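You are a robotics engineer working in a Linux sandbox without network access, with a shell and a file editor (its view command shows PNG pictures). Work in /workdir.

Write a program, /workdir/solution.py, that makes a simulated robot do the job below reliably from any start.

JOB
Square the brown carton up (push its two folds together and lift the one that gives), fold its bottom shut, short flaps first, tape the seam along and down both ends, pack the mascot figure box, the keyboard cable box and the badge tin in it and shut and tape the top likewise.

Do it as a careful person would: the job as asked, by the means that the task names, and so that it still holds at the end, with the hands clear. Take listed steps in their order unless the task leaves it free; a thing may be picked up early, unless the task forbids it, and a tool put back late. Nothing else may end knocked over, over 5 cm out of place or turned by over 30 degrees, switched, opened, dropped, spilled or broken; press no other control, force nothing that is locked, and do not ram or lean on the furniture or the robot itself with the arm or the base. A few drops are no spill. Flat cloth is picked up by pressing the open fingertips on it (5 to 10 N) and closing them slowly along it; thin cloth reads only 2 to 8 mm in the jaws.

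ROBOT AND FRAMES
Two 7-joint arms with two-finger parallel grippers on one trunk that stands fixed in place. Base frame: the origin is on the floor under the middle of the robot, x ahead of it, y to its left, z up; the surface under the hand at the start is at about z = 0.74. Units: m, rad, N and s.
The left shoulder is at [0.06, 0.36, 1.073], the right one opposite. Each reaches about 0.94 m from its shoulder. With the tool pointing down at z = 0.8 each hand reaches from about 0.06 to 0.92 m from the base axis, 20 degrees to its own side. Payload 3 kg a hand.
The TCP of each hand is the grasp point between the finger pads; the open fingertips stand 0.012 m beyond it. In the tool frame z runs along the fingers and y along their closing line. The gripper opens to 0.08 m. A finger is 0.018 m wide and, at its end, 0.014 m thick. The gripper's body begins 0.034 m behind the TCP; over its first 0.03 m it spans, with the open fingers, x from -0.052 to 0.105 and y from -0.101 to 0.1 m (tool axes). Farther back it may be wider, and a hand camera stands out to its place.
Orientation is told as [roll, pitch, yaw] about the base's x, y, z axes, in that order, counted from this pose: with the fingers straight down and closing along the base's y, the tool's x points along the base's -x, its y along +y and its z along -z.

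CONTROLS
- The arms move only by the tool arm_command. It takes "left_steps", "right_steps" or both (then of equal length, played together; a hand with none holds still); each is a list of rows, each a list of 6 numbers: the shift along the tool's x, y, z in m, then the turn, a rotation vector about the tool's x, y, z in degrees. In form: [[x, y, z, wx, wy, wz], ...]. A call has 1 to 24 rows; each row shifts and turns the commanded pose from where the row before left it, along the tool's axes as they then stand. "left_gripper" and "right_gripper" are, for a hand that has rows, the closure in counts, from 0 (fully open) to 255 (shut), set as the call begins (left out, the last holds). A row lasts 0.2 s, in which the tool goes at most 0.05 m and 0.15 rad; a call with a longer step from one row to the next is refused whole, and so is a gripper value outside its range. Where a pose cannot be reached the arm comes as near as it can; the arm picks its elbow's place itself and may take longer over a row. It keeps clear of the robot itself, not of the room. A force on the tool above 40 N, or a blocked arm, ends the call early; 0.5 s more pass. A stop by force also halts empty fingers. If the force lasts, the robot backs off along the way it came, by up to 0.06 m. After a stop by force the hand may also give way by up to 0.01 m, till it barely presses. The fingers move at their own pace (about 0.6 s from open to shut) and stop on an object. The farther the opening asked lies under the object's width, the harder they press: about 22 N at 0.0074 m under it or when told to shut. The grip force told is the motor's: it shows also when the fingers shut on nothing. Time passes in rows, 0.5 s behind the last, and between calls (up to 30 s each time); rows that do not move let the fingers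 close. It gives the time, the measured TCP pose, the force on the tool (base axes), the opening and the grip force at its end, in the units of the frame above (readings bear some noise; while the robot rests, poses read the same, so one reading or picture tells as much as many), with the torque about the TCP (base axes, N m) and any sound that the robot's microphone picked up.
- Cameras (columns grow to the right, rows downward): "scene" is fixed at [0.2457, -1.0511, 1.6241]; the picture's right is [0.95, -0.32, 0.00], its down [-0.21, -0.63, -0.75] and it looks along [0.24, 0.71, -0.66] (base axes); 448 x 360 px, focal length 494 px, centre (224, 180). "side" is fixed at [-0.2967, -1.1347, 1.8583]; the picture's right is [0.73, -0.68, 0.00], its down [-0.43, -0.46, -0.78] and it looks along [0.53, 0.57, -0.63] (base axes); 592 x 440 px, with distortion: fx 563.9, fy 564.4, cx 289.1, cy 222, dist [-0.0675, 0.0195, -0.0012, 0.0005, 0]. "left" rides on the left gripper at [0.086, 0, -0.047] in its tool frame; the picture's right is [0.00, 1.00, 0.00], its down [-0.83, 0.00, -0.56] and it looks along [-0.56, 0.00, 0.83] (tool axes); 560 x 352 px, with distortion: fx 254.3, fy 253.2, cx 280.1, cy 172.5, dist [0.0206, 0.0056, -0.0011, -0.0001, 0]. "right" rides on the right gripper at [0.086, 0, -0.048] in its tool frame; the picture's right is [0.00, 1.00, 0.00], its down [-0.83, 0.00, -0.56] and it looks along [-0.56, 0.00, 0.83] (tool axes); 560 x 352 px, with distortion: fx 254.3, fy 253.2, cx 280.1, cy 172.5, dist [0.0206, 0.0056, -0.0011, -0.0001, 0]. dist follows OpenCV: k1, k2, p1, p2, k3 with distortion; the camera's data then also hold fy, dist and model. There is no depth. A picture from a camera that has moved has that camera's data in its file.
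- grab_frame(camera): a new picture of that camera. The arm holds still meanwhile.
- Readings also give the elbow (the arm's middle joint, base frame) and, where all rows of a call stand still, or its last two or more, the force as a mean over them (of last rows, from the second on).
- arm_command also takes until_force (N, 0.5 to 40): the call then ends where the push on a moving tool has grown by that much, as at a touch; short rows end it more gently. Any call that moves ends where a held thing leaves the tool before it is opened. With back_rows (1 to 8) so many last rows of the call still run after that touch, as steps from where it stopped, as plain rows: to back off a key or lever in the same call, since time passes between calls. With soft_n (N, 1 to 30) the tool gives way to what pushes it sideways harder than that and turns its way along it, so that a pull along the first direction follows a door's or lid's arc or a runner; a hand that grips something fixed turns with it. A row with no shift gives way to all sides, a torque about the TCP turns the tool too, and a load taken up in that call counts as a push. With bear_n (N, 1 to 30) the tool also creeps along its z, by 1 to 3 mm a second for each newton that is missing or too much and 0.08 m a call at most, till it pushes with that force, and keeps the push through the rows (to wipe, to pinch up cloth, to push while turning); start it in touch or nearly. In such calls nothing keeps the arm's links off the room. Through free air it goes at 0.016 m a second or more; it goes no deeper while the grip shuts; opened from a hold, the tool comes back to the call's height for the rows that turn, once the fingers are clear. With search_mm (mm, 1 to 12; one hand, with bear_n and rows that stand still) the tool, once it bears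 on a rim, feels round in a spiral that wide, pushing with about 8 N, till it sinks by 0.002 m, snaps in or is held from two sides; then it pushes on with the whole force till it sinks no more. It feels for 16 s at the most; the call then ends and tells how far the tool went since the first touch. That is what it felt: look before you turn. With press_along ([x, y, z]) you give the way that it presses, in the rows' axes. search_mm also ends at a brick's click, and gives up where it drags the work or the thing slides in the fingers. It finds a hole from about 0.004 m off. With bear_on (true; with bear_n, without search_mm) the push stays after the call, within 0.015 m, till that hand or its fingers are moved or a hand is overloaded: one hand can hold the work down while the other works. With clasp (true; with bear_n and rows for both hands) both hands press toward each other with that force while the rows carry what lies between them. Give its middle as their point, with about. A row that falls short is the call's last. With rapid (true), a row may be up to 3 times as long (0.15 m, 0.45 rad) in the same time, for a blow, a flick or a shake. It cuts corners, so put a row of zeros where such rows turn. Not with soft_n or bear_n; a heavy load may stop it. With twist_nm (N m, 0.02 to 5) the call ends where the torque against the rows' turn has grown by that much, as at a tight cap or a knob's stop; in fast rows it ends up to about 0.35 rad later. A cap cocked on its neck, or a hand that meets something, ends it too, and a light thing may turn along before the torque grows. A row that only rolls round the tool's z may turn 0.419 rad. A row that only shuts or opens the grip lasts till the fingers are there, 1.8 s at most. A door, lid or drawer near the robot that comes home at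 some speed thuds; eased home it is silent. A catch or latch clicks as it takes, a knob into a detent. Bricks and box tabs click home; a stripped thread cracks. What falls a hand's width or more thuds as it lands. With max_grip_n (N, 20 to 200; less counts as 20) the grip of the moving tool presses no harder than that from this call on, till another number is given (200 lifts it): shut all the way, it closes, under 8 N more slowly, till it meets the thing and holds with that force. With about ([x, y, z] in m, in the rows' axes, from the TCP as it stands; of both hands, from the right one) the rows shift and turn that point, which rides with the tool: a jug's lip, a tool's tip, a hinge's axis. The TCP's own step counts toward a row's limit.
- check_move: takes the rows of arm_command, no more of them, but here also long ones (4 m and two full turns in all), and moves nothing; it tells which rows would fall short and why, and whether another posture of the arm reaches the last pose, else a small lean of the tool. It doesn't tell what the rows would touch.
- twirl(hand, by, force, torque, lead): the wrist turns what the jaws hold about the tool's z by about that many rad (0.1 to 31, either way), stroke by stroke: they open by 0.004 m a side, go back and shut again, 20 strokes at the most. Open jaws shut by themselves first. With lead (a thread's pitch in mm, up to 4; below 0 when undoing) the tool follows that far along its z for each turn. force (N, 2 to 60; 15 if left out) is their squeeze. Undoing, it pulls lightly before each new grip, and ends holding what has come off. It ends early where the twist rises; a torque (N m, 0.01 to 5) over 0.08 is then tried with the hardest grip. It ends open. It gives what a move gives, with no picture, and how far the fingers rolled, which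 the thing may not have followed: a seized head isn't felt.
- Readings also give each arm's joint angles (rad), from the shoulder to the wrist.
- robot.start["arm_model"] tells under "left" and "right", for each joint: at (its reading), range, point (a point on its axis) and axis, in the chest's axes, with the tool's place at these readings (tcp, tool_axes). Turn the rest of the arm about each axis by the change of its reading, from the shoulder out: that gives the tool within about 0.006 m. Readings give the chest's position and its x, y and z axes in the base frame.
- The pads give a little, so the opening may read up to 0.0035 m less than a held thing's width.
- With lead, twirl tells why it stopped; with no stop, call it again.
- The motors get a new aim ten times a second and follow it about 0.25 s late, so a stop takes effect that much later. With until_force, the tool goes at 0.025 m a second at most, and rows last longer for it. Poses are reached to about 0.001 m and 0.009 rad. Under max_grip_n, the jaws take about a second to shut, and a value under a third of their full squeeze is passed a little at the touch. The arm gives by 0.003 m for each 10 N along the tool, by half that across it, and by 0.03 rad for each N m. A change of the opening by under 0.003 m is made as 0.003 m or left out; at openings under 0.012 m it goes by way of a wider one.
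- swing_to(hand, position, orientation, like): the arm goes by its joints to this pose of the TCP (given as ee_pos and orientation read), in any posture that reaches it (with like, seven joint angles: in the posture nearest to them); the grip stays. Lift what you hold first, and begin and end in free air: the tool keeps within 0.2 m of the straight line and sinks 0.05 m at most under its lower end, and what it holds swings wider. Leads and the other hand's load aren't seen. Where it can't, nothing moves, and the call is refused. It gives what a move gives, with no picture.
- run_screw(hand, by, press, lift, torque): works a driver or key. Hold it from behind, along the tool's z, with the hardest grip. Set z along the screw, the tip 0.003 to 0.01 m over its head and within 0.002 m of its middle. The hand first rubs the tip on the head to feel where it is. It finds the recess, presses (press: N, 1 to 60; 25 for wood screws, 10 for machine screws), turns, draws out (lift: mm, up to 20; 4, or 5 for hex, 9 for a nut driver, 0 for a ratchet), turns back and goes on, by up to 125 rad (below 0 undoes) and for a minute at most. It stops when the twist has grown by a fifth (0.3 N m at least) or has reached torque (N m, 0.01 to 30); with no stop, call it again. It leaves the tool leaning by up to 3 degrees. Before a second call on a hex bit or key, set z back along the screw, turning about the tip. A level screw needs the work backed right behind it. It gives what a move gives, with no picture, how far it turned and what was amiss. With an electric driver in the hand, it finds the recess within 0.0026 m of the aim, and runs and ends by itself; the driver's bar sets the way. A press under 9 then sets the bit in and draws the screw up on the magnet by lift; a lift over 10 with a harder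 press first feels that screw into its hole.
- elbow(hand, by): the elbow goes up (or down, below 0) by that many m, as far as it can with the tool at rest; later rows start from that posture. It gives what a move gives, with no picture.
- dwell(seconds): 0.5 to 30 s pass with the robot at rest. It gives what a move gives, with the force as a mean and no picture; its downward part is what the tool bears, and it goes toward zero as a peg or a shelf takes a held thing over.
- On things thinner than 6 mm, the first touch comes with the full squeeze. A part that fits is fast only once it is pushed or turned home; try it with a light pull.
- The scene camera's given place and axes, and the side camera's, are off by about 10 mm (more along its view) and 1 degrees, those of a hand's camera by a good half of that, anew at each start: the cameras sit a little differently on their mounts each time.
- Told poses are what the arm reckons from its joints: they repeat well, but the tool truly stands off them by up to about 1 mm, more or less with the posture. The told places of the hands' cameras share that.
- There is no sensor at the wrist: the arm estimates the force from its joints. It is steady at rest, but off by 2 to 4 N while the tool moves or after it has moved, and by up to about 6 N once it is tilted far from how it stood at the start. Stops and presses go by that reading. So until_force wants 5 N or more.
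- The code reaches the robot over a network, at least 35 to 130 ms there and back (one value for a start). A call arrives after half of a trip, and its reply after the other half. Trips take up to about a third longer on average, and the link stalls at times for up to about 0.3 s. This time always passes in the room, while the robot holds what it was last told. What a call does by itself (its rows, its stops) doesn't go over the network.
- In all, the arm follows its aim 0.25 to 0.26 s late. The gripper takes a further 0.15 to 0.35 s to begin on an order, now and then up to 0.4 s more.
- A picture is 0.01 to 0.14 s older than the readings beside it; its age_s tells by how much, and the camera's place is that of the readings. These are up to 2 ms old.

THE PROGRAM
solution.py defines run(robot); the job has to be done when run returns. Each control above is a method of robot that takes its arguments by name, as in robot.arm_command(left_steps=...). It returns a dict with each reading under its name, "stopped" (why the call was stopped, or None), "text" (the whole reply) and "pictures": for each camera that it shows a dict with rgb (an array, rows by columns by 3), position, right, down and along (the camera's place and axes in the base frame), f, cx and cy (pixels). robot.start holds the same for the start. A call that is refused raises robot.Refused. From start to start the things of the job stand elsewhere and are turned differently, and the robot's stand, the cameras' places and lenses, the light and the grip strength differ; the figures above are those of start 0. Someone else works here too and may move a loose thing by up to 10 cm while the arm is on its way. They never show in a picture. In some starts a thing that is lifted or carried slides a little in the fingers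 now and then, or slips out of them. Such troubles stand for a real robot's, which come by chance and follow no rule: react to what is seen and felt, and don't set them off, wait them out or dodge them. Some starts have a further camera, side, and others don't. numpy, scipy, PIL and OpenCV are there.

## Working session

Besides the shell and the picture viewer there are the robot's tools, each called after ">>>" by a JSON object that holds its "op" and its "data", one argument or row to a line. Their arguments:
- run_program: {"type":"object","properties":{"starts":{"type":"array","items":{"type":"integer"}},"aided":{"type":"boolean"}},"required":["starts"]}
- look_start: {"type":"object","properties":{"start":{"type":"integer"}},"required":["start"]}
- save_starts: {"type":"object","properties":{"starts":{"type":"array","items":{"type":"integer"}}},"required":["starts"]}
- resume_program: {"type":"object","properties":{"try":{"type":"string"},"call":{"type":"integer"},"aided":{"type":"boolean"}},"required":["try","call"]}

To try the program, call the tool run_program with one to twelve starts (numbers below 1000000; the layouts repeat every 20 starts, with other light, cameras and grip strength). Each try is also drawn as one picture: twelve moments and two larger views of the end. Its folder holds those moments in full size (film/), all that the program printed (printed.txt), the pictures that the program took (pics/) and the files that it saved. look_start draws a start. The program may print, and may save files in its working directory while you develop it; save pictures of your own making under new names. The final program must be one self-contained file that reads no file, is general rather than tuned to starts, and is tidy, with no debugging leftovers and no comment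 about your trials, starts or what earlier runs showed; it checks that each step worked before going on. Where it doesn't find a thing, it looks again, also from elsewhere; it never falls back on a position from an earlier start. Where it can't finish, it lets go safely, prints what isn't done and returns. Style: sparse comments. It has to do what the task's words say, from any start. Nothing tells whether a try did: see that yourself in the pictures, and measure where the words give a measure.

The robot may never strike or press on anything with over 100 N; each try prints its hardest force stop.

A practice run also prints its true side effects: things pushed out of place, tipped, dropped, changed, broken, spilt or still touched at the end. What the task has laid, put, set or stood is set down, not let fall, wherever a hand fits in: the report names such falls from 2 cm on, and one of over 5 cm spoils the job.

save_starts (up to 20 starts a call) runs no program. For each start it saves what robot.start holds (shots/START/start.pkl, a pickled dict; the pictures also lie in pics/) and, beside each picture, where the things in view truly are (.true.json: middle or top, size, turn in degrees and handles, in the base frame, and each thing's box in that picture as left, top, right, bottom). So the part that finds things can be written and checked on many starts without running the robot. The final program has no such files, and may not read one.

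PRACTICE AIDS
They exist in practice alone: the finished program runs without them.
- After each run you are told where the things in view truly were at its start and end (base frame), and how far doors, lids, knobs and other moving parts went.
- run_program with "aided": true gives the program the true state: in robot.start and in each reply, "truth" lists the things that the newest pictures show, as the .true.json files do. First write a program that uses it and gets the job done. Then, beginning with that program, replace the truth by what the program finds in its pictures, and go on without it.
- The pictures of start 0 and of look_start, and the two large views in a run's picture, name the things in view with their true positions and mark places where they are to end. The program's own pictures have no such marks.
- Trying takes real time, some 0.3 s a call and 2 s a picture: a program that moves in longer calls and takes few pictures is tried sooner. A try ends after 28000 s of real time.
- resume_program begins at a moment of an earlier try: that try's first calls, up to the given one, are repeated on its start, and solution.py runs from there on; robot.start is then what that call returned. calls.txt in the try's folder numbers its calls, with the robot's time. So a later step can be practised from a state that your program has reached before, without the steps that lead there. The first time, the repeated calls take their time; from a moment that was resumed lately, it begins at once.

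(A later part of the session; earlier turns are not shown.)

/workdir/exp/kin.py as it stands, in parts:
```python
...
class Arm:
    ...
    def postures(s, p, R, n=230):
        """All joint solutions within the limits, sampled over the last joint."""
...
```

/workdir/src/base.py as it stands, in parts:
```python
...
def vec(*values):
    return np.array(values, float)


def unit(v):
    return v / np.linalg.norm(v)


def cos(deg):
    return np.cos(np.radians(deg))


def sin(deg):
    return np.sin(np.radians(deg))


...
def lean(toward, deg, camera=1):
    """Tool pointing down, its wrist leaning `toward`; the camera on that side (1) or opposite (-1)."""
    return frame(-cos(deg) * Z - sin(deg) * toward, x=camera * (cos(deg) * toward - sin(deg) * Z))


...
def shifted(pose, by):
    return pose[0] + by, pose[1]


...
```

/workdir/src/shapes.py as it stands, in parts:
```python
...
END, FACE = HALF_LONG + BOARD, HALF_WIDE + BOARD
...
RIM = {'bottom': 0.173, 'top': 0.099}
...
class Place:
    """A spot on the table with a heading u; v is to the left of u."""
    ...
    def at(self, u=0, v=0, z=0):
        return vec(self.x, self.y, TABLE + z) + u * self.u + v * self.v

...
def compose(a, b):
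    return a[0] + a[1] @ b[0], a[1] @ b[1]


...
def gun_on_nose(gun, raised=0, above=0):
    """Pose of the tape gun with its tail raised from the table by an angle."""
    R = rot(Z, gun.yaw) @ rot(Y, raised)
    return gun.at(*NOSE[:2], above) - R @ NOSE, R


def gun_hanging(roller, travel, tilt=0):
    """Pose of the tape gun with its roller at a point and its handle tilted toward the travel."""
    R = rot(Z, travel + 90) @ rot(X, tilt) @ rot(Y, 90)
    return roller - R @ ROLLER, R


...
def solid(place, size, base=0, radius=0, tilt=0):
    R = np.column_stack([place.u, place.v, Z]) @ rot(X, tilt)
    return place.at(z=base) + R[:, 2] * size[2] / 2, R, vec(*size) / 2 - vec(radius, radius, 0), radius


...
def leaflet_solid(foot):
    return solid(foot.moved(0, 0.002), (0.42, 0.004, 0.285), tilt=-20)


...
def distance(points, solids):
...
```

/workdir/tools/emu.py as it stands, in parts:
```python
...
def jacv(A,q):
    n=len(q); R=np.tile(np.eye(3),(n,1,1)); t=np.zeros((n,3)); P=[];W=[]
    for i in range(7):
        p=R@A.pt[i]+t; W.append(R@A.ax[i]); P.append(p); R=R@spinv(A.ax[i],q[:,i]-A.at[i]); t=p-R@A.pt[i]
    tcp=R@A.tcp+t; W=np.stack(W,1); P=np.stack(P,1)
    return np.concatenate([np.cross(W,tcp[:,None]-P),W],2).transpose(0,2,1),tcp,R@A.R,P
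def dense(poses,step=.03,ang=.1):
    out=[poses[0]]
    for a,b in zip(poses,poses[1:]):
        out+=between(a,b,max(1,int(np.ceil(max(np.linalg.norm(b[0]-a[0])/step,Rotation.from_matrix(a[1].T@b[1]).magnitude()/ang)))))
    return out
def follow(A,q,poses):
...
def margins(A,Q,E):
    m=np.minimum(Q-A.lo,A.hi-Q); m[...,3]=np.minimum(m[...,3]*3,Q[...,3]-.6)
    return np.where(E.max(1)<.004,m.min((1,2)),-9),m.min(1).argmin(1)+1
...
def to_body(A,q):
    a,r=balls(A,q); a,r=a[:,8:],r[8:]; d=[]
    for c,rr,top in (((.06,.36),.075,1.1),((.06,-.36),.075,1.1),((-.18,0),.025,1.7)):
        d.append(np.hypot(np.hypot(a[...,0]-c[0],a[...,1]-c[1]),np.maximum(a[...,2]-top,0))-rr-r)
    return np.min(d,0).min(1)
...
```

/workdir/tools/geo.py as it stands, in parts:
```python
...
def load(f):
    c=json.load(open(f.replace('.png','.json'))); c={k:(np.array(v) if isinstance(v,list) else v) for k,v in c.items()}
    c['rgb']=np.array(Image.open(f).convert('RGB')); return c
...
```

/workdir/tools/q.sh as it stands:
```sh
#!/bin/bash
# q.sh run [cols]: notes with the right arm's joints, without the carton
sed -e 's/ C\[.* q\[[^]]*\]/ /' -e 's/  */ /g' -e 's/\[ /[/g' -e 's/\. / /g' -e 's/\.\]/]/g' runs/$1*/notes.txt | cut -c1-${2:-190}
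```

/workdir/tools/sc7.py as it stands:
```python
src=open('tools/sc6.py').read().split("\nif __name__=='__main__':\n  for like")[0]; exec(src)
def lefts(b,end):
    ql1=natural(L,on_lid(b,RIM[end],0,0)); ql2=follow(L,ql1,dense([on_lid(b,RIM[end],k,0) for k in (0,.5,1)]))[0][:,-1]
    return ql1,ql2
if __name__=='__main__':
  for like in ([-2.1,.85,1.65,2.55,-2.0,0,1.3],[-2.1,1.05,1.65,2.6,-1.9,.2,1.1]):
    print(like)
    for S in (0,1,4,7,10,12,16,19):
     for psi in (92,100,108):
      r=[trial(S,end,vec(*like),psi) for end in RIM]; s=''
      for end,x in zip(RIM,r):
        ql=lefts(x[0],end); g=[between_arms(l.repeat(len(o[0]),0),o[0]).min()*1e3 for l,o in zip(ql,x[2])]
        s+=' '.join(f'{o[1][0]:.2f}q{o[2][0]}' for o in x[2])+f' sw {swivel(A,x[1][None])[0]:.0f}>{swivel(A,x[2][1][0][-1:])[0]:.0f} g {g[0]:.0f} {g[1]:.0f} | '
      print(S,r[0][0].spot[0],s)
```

View /workdir/start0/pics/000_side.png

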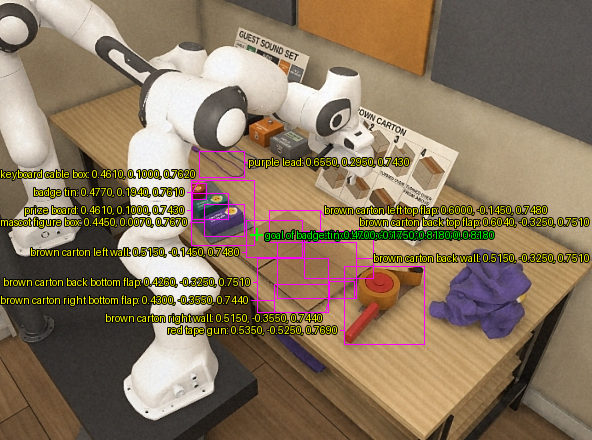

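```bash
cd /workdir && tools/q.sh 069 230; ls runs/069_start0; cat tools/homes.json | head -c 2500; echo; cat tools/sc8.py | head -30; cat tools/sc5.py | head -12; cat tools/env.py
```

```text
83 creased [-1.1 -1.2 4.4] [2.1 -1.4 4.6] | t=142 F[-3 4 9][4 1 9] [0 -0 0.1 2.5 0.6 0.7 -1.9]
91 box (0.533,-0.169,115) | t=159 F[-2 -1 -1][-0 1 1] [-0.3 -0.4 -0.1 2.4 -0 1.1 -1.9]
92 swung | t=164 F[-1 -0 1][-0 2 1] [-2.2 1 2.1 2.4 -0.8 1.4 -1.2]
93 over | t=167 F[-1 -1 -1][-3 0 -1] [-2.2 1.4 1.7 2.5 -1.5 1 -2.9]
97 gripped 21.800 | t=173 F[-1 0 0][-2 -1 2] [-2 1.4 1.2 2.4 -2 0.7 -2.8]
100 lifted [0.7 1.3] [-403.8 24.1 64 ] 21.800 sw80 | t=174 F[-1 1 1][-0 -1 -3] [-2.1 1.4 1.3 2.5 -1.8 0.8 -2.8]
102 high [-0.5 1.5] [-403.3 23.8 267.6] 21.800 sw74 | t=176 F[-1 1 1][-1 0 -4] [-2.2 1.3 1.8 2.5 -1.3 1 -3 ]
105 hover [-0.2 2 ] [-175.8 0.7 225.3] 21.800 sw79 | t=182 F[-2 -0 -0][-4 -1 -3] [-1.8 1.3 1.7 2.3 -1.1 0.4 0.2]
109 held [1 -1.9 7.4] | t=189 F[0 2 16][-3 1 -4] [-1.8 1.3 1.7 2.3 -1.1 0.4 0.2]
111 [-0.135 -0.05 -48 ]True [0.1 2.7] [-136.2 -1.2 126.5] 21.800 sw89 | t=191 F[-0 2 17][-3 2 -3] [-1.7 1.5 1.4 2.3 -0.7 0.3 -0.1]
113 [-0.113 -0.05 -48 ]True [0.4 5.3] [-124.1 -1.4 120.4] 23.000 sw87 rip | t=192 F[-0 3 17][1 -7 -3] [-1.7 1.5 1.4 2.3 -0.7 0.2 -0.1]
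115 [-0.113 -0.02 -48 ]True [0.4 6.1] [-123.7 -0.4 146.9] 23.400 sw86 rip | t=194 F[-0 3 16][1 -4 -6] [-1.7 1.5 1.4 2.4 -0.7 0.3 -0.1]
117 [-0.07 0.009 -35 ]True [-0.2 2.3] [-68.2 1.9 189.1] 21.800 sw69 rip | t=198 F[0 3 16][-3 -0 -5] [-1.7 1.2 1.5 2.5 -0.7 0 0.1]
118 elbow sw79 | t=200 F[0 2 16][-0 0 -4] [-1.7 1.3 1.5 2.5 -1.1 0.2 0.4]
120 hop [1.4 -1.6 9 ] | t=205 F[-1 1 17][-2 1 -3] [-1.7 1.3 1.5 2.5 -1.1 0.2 0.4]
122 [-0.05 0.009 -15 ]True [-0.3 1.6] [-42.9 1.6 191.8] 21.800 sw36 snap, riprip | t=207 F[-3 6 21][-4 1 -2] [-1.8 0.6 1.6 2.5 -1.3 -0.3 0.7]
123 elbow sw43 | t=210 F[-1 2 16][-2 1 -1] [-1.7 0.8 2 2.7 0.7 -0.2 -1.1]
125 [-0.02 0.009 0 ]True [-1.5 1 ] [-12.2 4.7 193.2] 22.200 sw30 rip | t=212 F[-1 1 16][-2 -1 8] [-1.7 0.6 2.2 2.7 0.8 -0.4 -1 ]
126 elbow sw39 | t=214 F[-1 2 16][-1 -3 6] [-1.5 0.7 2.1 2.6 1 -0.6 -1.3]
128 [0.04 0.009 15 ]False [2 7.7] [2.7 -0.8 193.2] 24.200 sw4 rip, rip | t=217 F[0 1 3][-2 -3 7] [-2 0.2 2.8 2.7 1 -0.6 -1 ]
129 elbow sw4 | t=218 F[0 0 2][-2 -1 6] [-2.1 0.2 2.8 2.7 1 -0.6 -1 ]
131 [0.1 0.009 44 ]False [4.7 4 ] [16.3 -9.4 192.6] 21.800 sw4 rip | t=218 F[0 0 2][-2 -2 6] [-2.1 0.2 2.8 2.7 1 -0.6 -1 ]
132 elbow sw4 | t=220 F[0 0 2][-2 -1 6] [-2.1 0.2 2.8 2.7 1 -0.6 -1 ]
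134 [0.113 -0.01 65 ]False [4.7 4 ] [16.3 -9.4 192.6] 21.800 sw4 | t=220 F[0 0 2][-2 -2 6] [-2.1 0.2 2.8 2.7 1 -0.6 -1 ]
136 [0.112 -0.04 65 ]False [4.7 4 ] [16.3 -9.4 192.6] 21.800 sw4 | t=221 F[0 0 2][-2 -1 6] [-2.1 0.2 2.8 2.7 1 -0.6 -1 ]
138 [0.112 -0.075 65 ]False [4.7 4.1] [16 -9.2 192.7] 21.800 sw4 | t=222 F[0 0 2][-2 -1 6] [-2.1 0.2 2.8 2.7 1 -0.6 -1 ]
140 [0.112 -0.075 36 ]False [4.7 4.2] [15.8 -9.3 192.6] 21.800 sw4 | t=223 F[0 0 2][-2 -1 6] [-2.1 0.2 2.8 2.7 1 -0.6 -1 ]
142 [0.15 -0.07 36 ]False [4.7 4.2] [15.8 -9.3 192.6] 21.800 sw4 | t=224 F[0 0 2][-2 -1 6] [-2.1 0.2 2.8 2.7 1 -0.6 -1 ]
144 [-0.1 0.06 0 ]False [4.7 4.2] [15.8 -9.3 192.6] 21.800 sw4 | t=225 F[0 0 2][-2 -1 6] [-2.1 0.2 2.8 2.7 1 -0.6 -1 ]
calls.txt
film
film.png
looks.jsonl
notes.txt
pics
printed.txt
rows.jsonl
solution.py
state_gunB.pkl
state_layB.pkl
state_tapeB.pkl
truth.jsonl
{"0": [[0.535, -0.525, 10.0], [0.5445454545454546, -0.19382352941176473, 91.0], [0.7585, -0.27, -90.0], [0.461, 0.1, 170.0], 0.35, 0.020358508452773094], "1": [[0.616, -0.411, 13.0], [0.5445454545454546, -0.06805882352941173, 91.0], [0.8085, -0.16999999999999996, -90.0], [0.704, 0.196, 91.0], 0.4, 0.0418684184551239], "2": [[0.434, -0.409, 17.0], [0.509090909090909, -0.16017647058823525, 91.0], [0.6919660518343219, -0.16475704914485878, -80.0], [0.416, 0.132, 84.0], 0.25, 0.014494296163320541], "3": [[0.556, -0.464, 6.0], [0.48545454545454547, -0.14458823529411768, 91.0], [0.7585, -0.22, -90.0], [0.514, 0.12, -88.0], 0.35, 0.02593488246202469], "4": [[0.43, -0.448, 7.0], [0.48545454545454547, -0.11682352941176471, 88.0], [0.6575587851926572, -0.20663219856820864, -92.0], [0.417, 0.137, -87.0], 0.25, 0.022052893415093422], "5": [[0.47, -0.485, 4.0], [0.49727272727272726, -0.1538235294117647, 94.0], [0.6686322498961836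, -0.21905041977744408, -87.0], [0.376, 0.168, -162.0], 0.25, 0.02093961462378502], "6": [[0.609, -0.524, 9.0], [0.5327272727272727, -0.19282352941176473, 91.0], [0.8085, -0.27, -90.0], [0.64, 0.068, -94.0], 0.4, 0.03182711452245712], "7": [[0.525, -0.541, 18.0], [0.47363636363636363, -0.20982352941176474, 94.0], [0.7084999999999999, -0.31999999999999995, -90.0], [0.488, 0.036, -94.0], 0.3, 0.024196168407797813], "8": [[0.513, -0.494, 0.0], [0.509090909090909, -0.15105882352941175, 91.0], [0.7086322498961837, -0.2630504197774441, -87.0], [0.573, 0.13, -84.0], 0.3, 0.03182711452245712], "9": [[0.526, -0.525, 4.0], [0.48545454545454547, -0.19382352941176473, 94.0], [0.7084999999999999, -0.27, -90.0], [0.494, 0.065, -91.0], 0.3, 0.03], "10": [[0.56, -0.375, 10.0], [0.47363636363636363, -0.05558823529411766, 88.0], [0.7585, -0.11999999999999997, -90.0], [0.493, 0.281, 12.0], 0.35, 0.022544773769390097], "11": [[0.566, -0.414, 11.0], [0.5327272727272727, -0.08282352941176468, 94.0], [0.8085, -0.16999999999999996, -90.0], [0.602, 0.173, -96.0], 0.4, 0.025205790996551514], "12": [[0.43, -0.527, 8.0], [0.49727272727272726, -0.18405882352941177, 94.0], [0.6857165910495671, -0.2812138695057441, -73.0], [0.409, 0.074, -77.0], 0.25, 0.024899577721953392], "13": [[0.547, -0.426, 9.0], [0.509090909090909, -0.15364705882352941, 91.0], [0.7585, -0.16999999999999996, -90.0], [0.481, 0.21, 0.0], 0.35, 0.015494320541620255], "14": [[0.616, -0.475, 7.0], [0.5327272727272727, -0.14382352941176468, 91.0], [0.8085, -0.22, -90.0], [0.571, 0.12, -102.0], 0.4, 0.0320531
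src=open('tools/sc7.py').read().split("\nif __name__=='__main__':\n  for like")[0]; exec(src)
LIKE=vec(-2.1,.85,1.65,2.55,-2.0,0,1.3)
GUNP=np.array([(-.145,-.016,.03),(-.11,-.016,.03),(-.08,-.016,.03),(.12,-.04,.03)]+[(.035+.027*cos(a),.011+.027*sin(a),.03) for a in range(0,360,90)]); GUNR=vec(.02,.02,.02,.03,.03,.03,.03,.03)
def right_balls(Q):
    a,r=balls(A,Q); _,tcp,R,_=jacv(A,Q); g=tcp[:,None]+np.einsum('nij,kj->nki',R@hold[1].T,GUNP-hold[0])
    return np.concatenate([a,g],1),np.r_[r,GUNR]
def gap(ql,br):
    a,ra=balls(L,ql); b,rb=br
    d=np.linalg.norm(a[:,None,:,None]-b[None,:,None],axis=4)-ra[:,None]-rb
    return d.min((1,2,3))
def psi_for(x,y): return 71+bearing(vec(x-.06,y+.36))
cases=[]
for S in (0,1,7,12,16):
    for end in RIM:
        b,q,out=trial(S,end,LIKE,psi_for(*HM[str(S)][1][:2])); Q=out[1][0]; tcp=jacv(A,Q)[1]
        i0=np.argmin(np.linalg.norm(tcp-G(b,end,[(.1,.01,44)])[0][0],axis=1)); cases.append((b,end,right_balls(Q[i0::2]),right_balls(Q[:i0:2])))
def lid(b,end,s,hd,ln,cam):
    return touching(b.at(s,-.06,RIM[end]+.006),Z,lean(heading(b.yaw+hd),ln,cam))
if __name__=='__main__':
  res=[]
  for s in (-.06,-.02,.02):
    for hd in (-120,-90,-60,-30):
      for ln in (15,30,45):
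        for cam in (1,-1):
            g=[];g2=[];sw=[]
            for b,end,br,br2 in cases:
                q=L.postures(*lid(b,end,s,hd,ln,cam),n=60); 
                if len(q): q=q[(np.minimum(q-L.lo,L.hi-q).min(1)>.2)&(q[:,3]>.6)]
                if not len(q): g.append(-.999); g2.append(-.999); sw.append(0); continue
                d=gap(q,br); i=d.argmax(); g.append(d[i]); a,ra=balls(L,q[[i]]); dd=(np.linalg.norm(a[:,None,:,None]-br[0][None,:,None],axis=4)-ra[:,None]-br[1])[0]; who=np.unravel_index(dd.argmin(),dd.shape); g2.append(gap(q[[i]],br2)[0]); sw.append(swivel(L,q[[i]])[0])
src=open('tools/sc2.py').read().split("if __name__")[0]; exec(src)
def swivel(A,q):
    P=jacv(A,q)[3]; S,E,W=P[:,1],P[:,3],P[:,5]; n=W-S; n/=np.linalg.norm(n,axis=1,keepdims=True)
    up=Z-n*n[:,2:]; up/=np.linalg.norm(up,axis=1,keepdims=True); rt=np.cross(n,up)
    return np.degrees(np.arctan2(((E-S)*rt).sum(1),((E-S)*up).sum(1)))
def passes(b,end,n=70):
    P1=G(b,end,K1); q=A.postures(*P1[0],n=n); out=[];qq=q
    for P in (P1,G(b,end,K2)):
        Q,_,E=follow(A,qq,dense(P)); out.append((Q,*margins(A,Q,E))); qq=Q[:,-1]
    return q,out
if __name__=='__main__':
  for x,y in ((.52,-.16),(.48,-.2),(.5,-.08)):
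import sys,pickle,json,glob; sys.path.insert(0,'tools')
exec(open('src/base.py').read()+open('src/shapes.py').read()+open('src/steps.py').read()); Rot=Rotation
exec(open('exp/kin.py').read()); np.set_printoptions(precision=2,suppress=True,linewidth=170)
ST=pickle.load(open('shots/15/start.pkl','rb')); ARM={h:Arm(ST,h) for h in HANDS}
```

```bash
cd /workdir && cat > tools/g0.py <<'E'
exec(open('tools/emu.py').read())
A=ARM['right']; L=ARM['left']; HM=json.load(open('tools/homes.json'))
hold=(vec(-.038,-.016,.036),lean(-X,30,-1))
def G(b,end,K): return [compose(gun_hanging(b.at(s,0,RIM[end]+.006+h),b.yaw,f),hold) for s,h,f in K]
def swivel(A,q):
    P=jacv(A,q)[3]; S,E,W=P[:,1],P[:,3],P[:,5]; n=W-S; n/=np.linalg.norm(n,axis=1,keepdims=True)
    up=Z-n*n[:,2:]; up/=np.linalg.norm(up,axis=1,keepdims=True); rt=np.cross(n,up)
    return np.degrees(np.arctan2(((E-S)*rt).sum(1),((E-S)*up).sum(1)))
GUNP=np.array([(-.145,-.016,.03),(-.11,-.016,.03),(-.08,-.016,.03),(.125,-.04,.03)]+[(.035+.027*cos(a),.011+.027*sin(a),.03) for a in range(0,360,90)]); GUNR=vec(.02,.02,.02,.036,.035,.035,.035,.035)
def gun_balls(poses): return np.array([p+(GUNP-hold[0])@hold[1]@R.T for p,R in poses])
def near_posture(A,pose,like,n=500):
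    q=A.postures(*pose,n=n); return q[[np.linalg.norm(q-like,axis=1).argmin()]] if len(q) else None
E
cat > tools/g1.py <<'E'
exec(open('tools/g0.py').read())
KK=[(-.19,.05,-20),(-.135,-.05,-48),(-.116,-.05,-48),(-.116,0,-45),(-.105,.01,-22),(-.07,.01,-18),(.05,.01,-18),(.05,.01,-42),(.03,.05,-42),(-.19,.05,-20)]
def route(g,b,end,mid,lift):
    pick=compose(gun_on_nose(g),hold); a=shifted(pick,lift*Z); e=G(b,end,KK[:1])[0]
    rv=Rotation.from_matrix(e[1]@a[1].T).as_rotvec()
    if rv@a[1][:,2]>0: rv=rv-2*np.pi*unit(rv)
    m=(a[0]+e[0])/2+mid
    return [pick]+[((1-k)**2*a[0]+2*k*(1-k)*(2*m-(a[0]+e[0])/2)+k*k*e[0],Rotation.from_rotvec(rv*k).as_matrix()@a[1]) for k in np.linspace(0,1,13)]
if __name__=='__main__':
 Q0={}
 for S in range(20):
    g=Place(*HM[str(S)][0]); Q0[S]=near_posture(A,shifted(compose(gun_on_nose(g),hold),.1*Z),vec(-.35,.4,0,2.4,2.2,.25,.55))
    print(S,Q0[S][0],swivel(A,Q0[S]).round())
 for psi in (105,115):
  for mid,lift in ((vec(0,-.06,.04),.06),(vec(.03,-.1,0),.06)):
    print('psi',psi,mid,lift)
    for S in range(20):
      g=Place(*HM[str(S)][0]); s=f'{S:2d}'
      for end in RIM:
        b=Place(*HM[str(S)][1][:2],psi); C=route(g,b,end,mid,lift); qq=Q0[S]; s+=' |'
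        for path in ([shifted(C[0],.1*Z)]+C,G(b,end,KK),C[::-1]):
            Q,_,E=follow(A,qq,dense(path)); m,j=margins(A,Q,E); qq=Q[:,-1]; s+=f' {m[0]:.2f}q{j[0]}/{swivel(A,qq)[0]:.0f}b{to_body(A,Q[0]).min()*1e3:.0f}'
        gb=gun_balls(C[2:]); s+=f" c{(distance(gb,[solid(b,(2*END,2*FACE,RIM[end]+.06))])-GUNR).min()*1e3:.0f} l{(distance(gb,[leaflet_solid(Place(*HM[str(S)][2]))])-GUNR).min()*1e3:.0f}"
      if S in (0,1,2,4,7,10,12,14,16): print(s)
E
time python3 tools/g1.py
```

```text
0 [-0.5   0.13  0.17  2.53  1.52  0.22  1.17] [1.]
1 [-0.22  0.25  0.19  2.38  1.53  0.08  1.37] [3.]
2 [-0.19 -0.15  0.1   2.87  1.88  0.22  0.92] [-1.]
3 [-0.22  0.15  0.09  2.5   1.77  0.11  1.16] [1.]
4 [-0.2  -0.13  0.02  2.84  2.01  0.17  0.87] [-0.]
5 [-0.36 -0.02  0.12  2.71  1.9   0.16  0.96] [-0.]
6 [-0.24  0.27 -0.04  2.35  1.4   0.22  1.38] [-1.]
7 [-0.44  0.13  0.02  2.53  1.35  0.35  1.14] [0.]
8 [-0.27  0.08  0.06  2.58  1.92  0.11  1.03] [0.]
9 [-0.18  0.12 -0.12  2.55  1.67  0.2   1.15] [-1.]
10 [-0.23  0.16  0.3   2.47  2.01  0.01  1.01] [3.]
11 [-0.26  0.16  0.23  2.49  1.78  0.08  1.15] [2.]
12 [-0.13 -0.08 -0.31  2.79  1.64  0.25  0.98] [1.]
13 [-0.2   0.12  0.14  2.53  1.86  0.1   1.09] [1.]
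14 [-0.19  0.27  0.05  2.36  1.5   0.12  1.4 ] [1.]
15 [-0.28 -0.1   0.01  2.8   2.06  0.14  0.86] [-0.]
16 [-0.25 -0.02  0.33  2.7   2.1   0.11  0.88] [-0.]
17 [-0.3   0.17  0.11  2.48  1.78  0.09  1.17] [1.]
18 [-0.19  0.09  0.19  2.56  2.05  0.06  0.96] [1.]
19 [-0.24  0.1   0.09  2.57  1.75  0.16  1.1 ] [0.]
psi 105 [ 0.   -0.06  0.04] 0.06
 0 | 0.76q6/-3b183 0.63q5/-2b161 0.76q6/3b190 c60 l100 | 0.76q6/-1b183 0.28q5/-1b160 0.76q6/4b192 c60 l98
 1 | 0.60q6/-2b192 -0.05q5/-6b183 0.49q6/8b191 c60 l72 | 0.49q5/0b193 -0.39q5/-1b183 0.49q5/7b192 c60 l70
 2 | 0.45q5/-3b102 0.51q5/-3b138 0.45q5/1b121 c45 l158 | 0.45q5/-3b102 0.15q5/-4b131 0.43q5/2b121 c51 l156
 4 | 0.36q5/-8b109 0.43q5/-8b125 0.35q5/-0b114 c59 l91 | 0.36q5/-6b109 0.07q5/-12b117 0.30q5/3b114 c60 l89
 7 | 0.88q6/-0b168 0.60q4/0b102 0.88q6/1b168 c60 l61 | 0.88q6/-1b163 0.33q5/-1b89 0.88q6/1b163 c60 l59
10 | 0.27q5/-2b153 0.12q5/-12b124 0.22q5/3b149 c60 l86 | 0.14q5/-1b148 -0.30q5/-17b121 0.08q5/3b142 c60 l84
12 | 0.73q5/4b122 0.49q5/5b128 0.73q5/-6b141 c60 l182 | 0.73q5/2b122 0.16q5/2b115 0.73q5/-5b143 c60 l171
14 | 0.65q6/1b188 0.31q5/1b162 0.66q6/0b188 c60 l82 | 0.62q5/1b187 -0.01q5/0b157 0.61q5/4b187 c60 l80
16 | 0.21q5/-18b126 0.24q5/-21b122 0.19q5/3b126 c60 l172 | 0.21q5/-15b116 0.05q5/-42b117 0.12q5/6b116 c60 l170
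psi 105 [ 0.03 -0.1   0.  ] 0.06
 0 | 0.77q6/-2b183 0.62q5/-2b161 0.77q6/3b196 c60 l90 | 0.77q6/-1b183 0.26q5/-1b160 0.77q6/4b196 c60 l85
 1 | 0.63q6/0b193 -0.12q5/-5b184 0.44q6/10b192 c60 l64 | 0.56q5/1b193 -0.39q5/0b183 0.53q6/7b193 c60 l62
 2 | 0.45q5/-3b102 0.49q5/-2b139 0.45q5/1b121 c60 l146 | 0.45q5/-1b102 0.12q5/-2b131 0.43q5/2b121 c60 l141
 4 | 0.36q5/-5b109 0.37q5/-5b125 0.36q5/-0b115 c60 l74 | 0.36q5/-3b109 -0.01q5/-9b117 0.29q5/4b115 c60 l67
 7 | 0.89q6/-1b168 0.59q4/-1b102 0.90q6/1b168 c60 l48 | 0.89q6/-1b163 0.33q5/-1b89 0.89q6/1b163 c60 l46
10 | 0.31q5/2b155 0.07q5/-11b124 0.22q5/3b150 c60 l80 | 0.31q5/4b156 -0.42q5/-12b121 0.16q5/3b146 c60 l78
12 | 0.73q5/5b122 0.48q5/5b129 0.73q5/-6b143 c60 l163 | 0.73q5/3b122 0.14q5/3b115 0.73q5/-5b143 c60 l155
14 | 0.67q6/2b189 0.28q5/2b162 0.68q6/0b189 c60 l78 | 0.65q5/2b187 -0.03q5/1b157 0.63q6/4b187 c60 l75
16 | 0.21q5/-12b144 0.21q5/-20b122 0.16q5/5b140 c60 l162 | 0.21q5/-7b144 -0.17q5/-31b117 0.12q5/6b130 c60 l160
psi 115 [ 0.   -0.06  0.04] 0.06
 0 | 0.77q6/-1b183 0.88q5/-1b169 0.78q6/3b195 c56 l97 | 0.77q6/1b183 0.60q5/1b171 0.78q6/4b196 c57 l95
 1 | 0.63q6/-0b206 0.41q5/-0b191 0.63q6/3b206 c60 l70 | 0.58q5/-0b207 0.11q5/-0b192 0.58q5/3b207 c60 l67
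 2 | 0.45q5/-1b102 0.77q5/-1b152 0.45q5/1b121 c35 l155 | 0.45q5/-1b102 0.46q5/-1b151 0.45q5/1b121 c43 l140
 4 | 0.36q5/-4b109 0.65q5/-4b142 0.36q5/-0b115 c53 l88 | 0.36q5/-2b109 0.30q5/-2b137 0.36q5/-0b115 c55 l76
 7 | 0.90q6/-1b184 0.73q4/-0b112 0.90q6/1b184 c59 l59 | 0.90q6/-0b184 0.62q5/-0b113 0.90q6/1b186 c60 l56
10 | 0.31q5/0b173 0.27q5/1b156 0.33q5/-1b173 c59 l82 | 0.25q5/1b173 -0.07q5/-1b147 0.24q5/1b172 c60 l80
12 | 0.73q5/2b122 0.82q5/3b141 0.73q5/-6b142 c54 l163 | 0.73q5/1b122 0.50q5/1b137 0.73q5/-6b143 c56 l138
14 | 0.67q6/1b205 0.70q5/1b172 0.68q6/0b205 c59 l79 | 0.65q5/0b205 0.39q5/0b174 0.65q5/0b205 c60 l77
16 | 0.21q5/-10b135 0.40q5/-10b153 0.22q5/2b135 c58 l169 | 0.21q5/-6b131 0.02q5/-12b147 0.16q5/5b131 c59 l167
psi 115 [ 0.03 -0.1   0.  ] 0.06
 0 | 0.78q6/-1b183 0.88q5/-0b169 0.78q6/3b196 c60 l84 | 0.78q6/0b183 0.60q5/0b171 0.78q6/4b196 c60 l78
 1 | 0.63q6/0b207 0.39q5/0b191 0.64q6/3b215 c60 l61 | 0.63q5/-0b207 0.11q5/-0b192 0.63q5/3b214 c60 l59
 2 | 0.45q5/-1b102 0.77q5/-1b152 0.45q5/1b121 c59 l141 | 0.45q5/-0b102 0.45q5/-0b151 0.45q5/1b121 c59 l134
 4 | 0.36q5/-2b109 0.63q5/-2b143 0.36q5/-0b115 c60 l66 | 0.36q5/-1b109 0.27q5/-1b137 0.35q5/-0b115 c60 l60
 7 | 0.90q6/-1b184 0.72q4/-1b111 0.91q6/1b194 c60 l46 | 0.90q6/-1b184 0.63q5/-0b112 0.91q6/1b192 c60 l44
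10 | 0.31q5/2b182 0.24q5/2b157 0.33q5/-0b182 c60 l76 | 0.31q5/2b181 -0.09q5/0b147 0.25q5/2b180 c60 l73
12 | 0.73q5/3b122 0.81q5/3b141 0.73q5/-6b143 c60 l154 | 0.73q5/1b122 0.50q5/1b137 0.73q5/-6b143 c60 l138
14 | 0.68q7/1b211 0.69q5/1b172 0.69q6/0b213 c60 l72 | 0.68q7/0b211 0.38q5/0b174 0.69q6/0b211 c60 l69
16 | 0.21q5/-7b147 0.31q5/-7b154 0.22q5/2b147 c60 l159 | 0.21q5/-3b147 -0.08q5/-8b147 0.15q5/5b147 c60 l156
real	0m27.495s
user	0m27.249s
sys	0m0.116s
```

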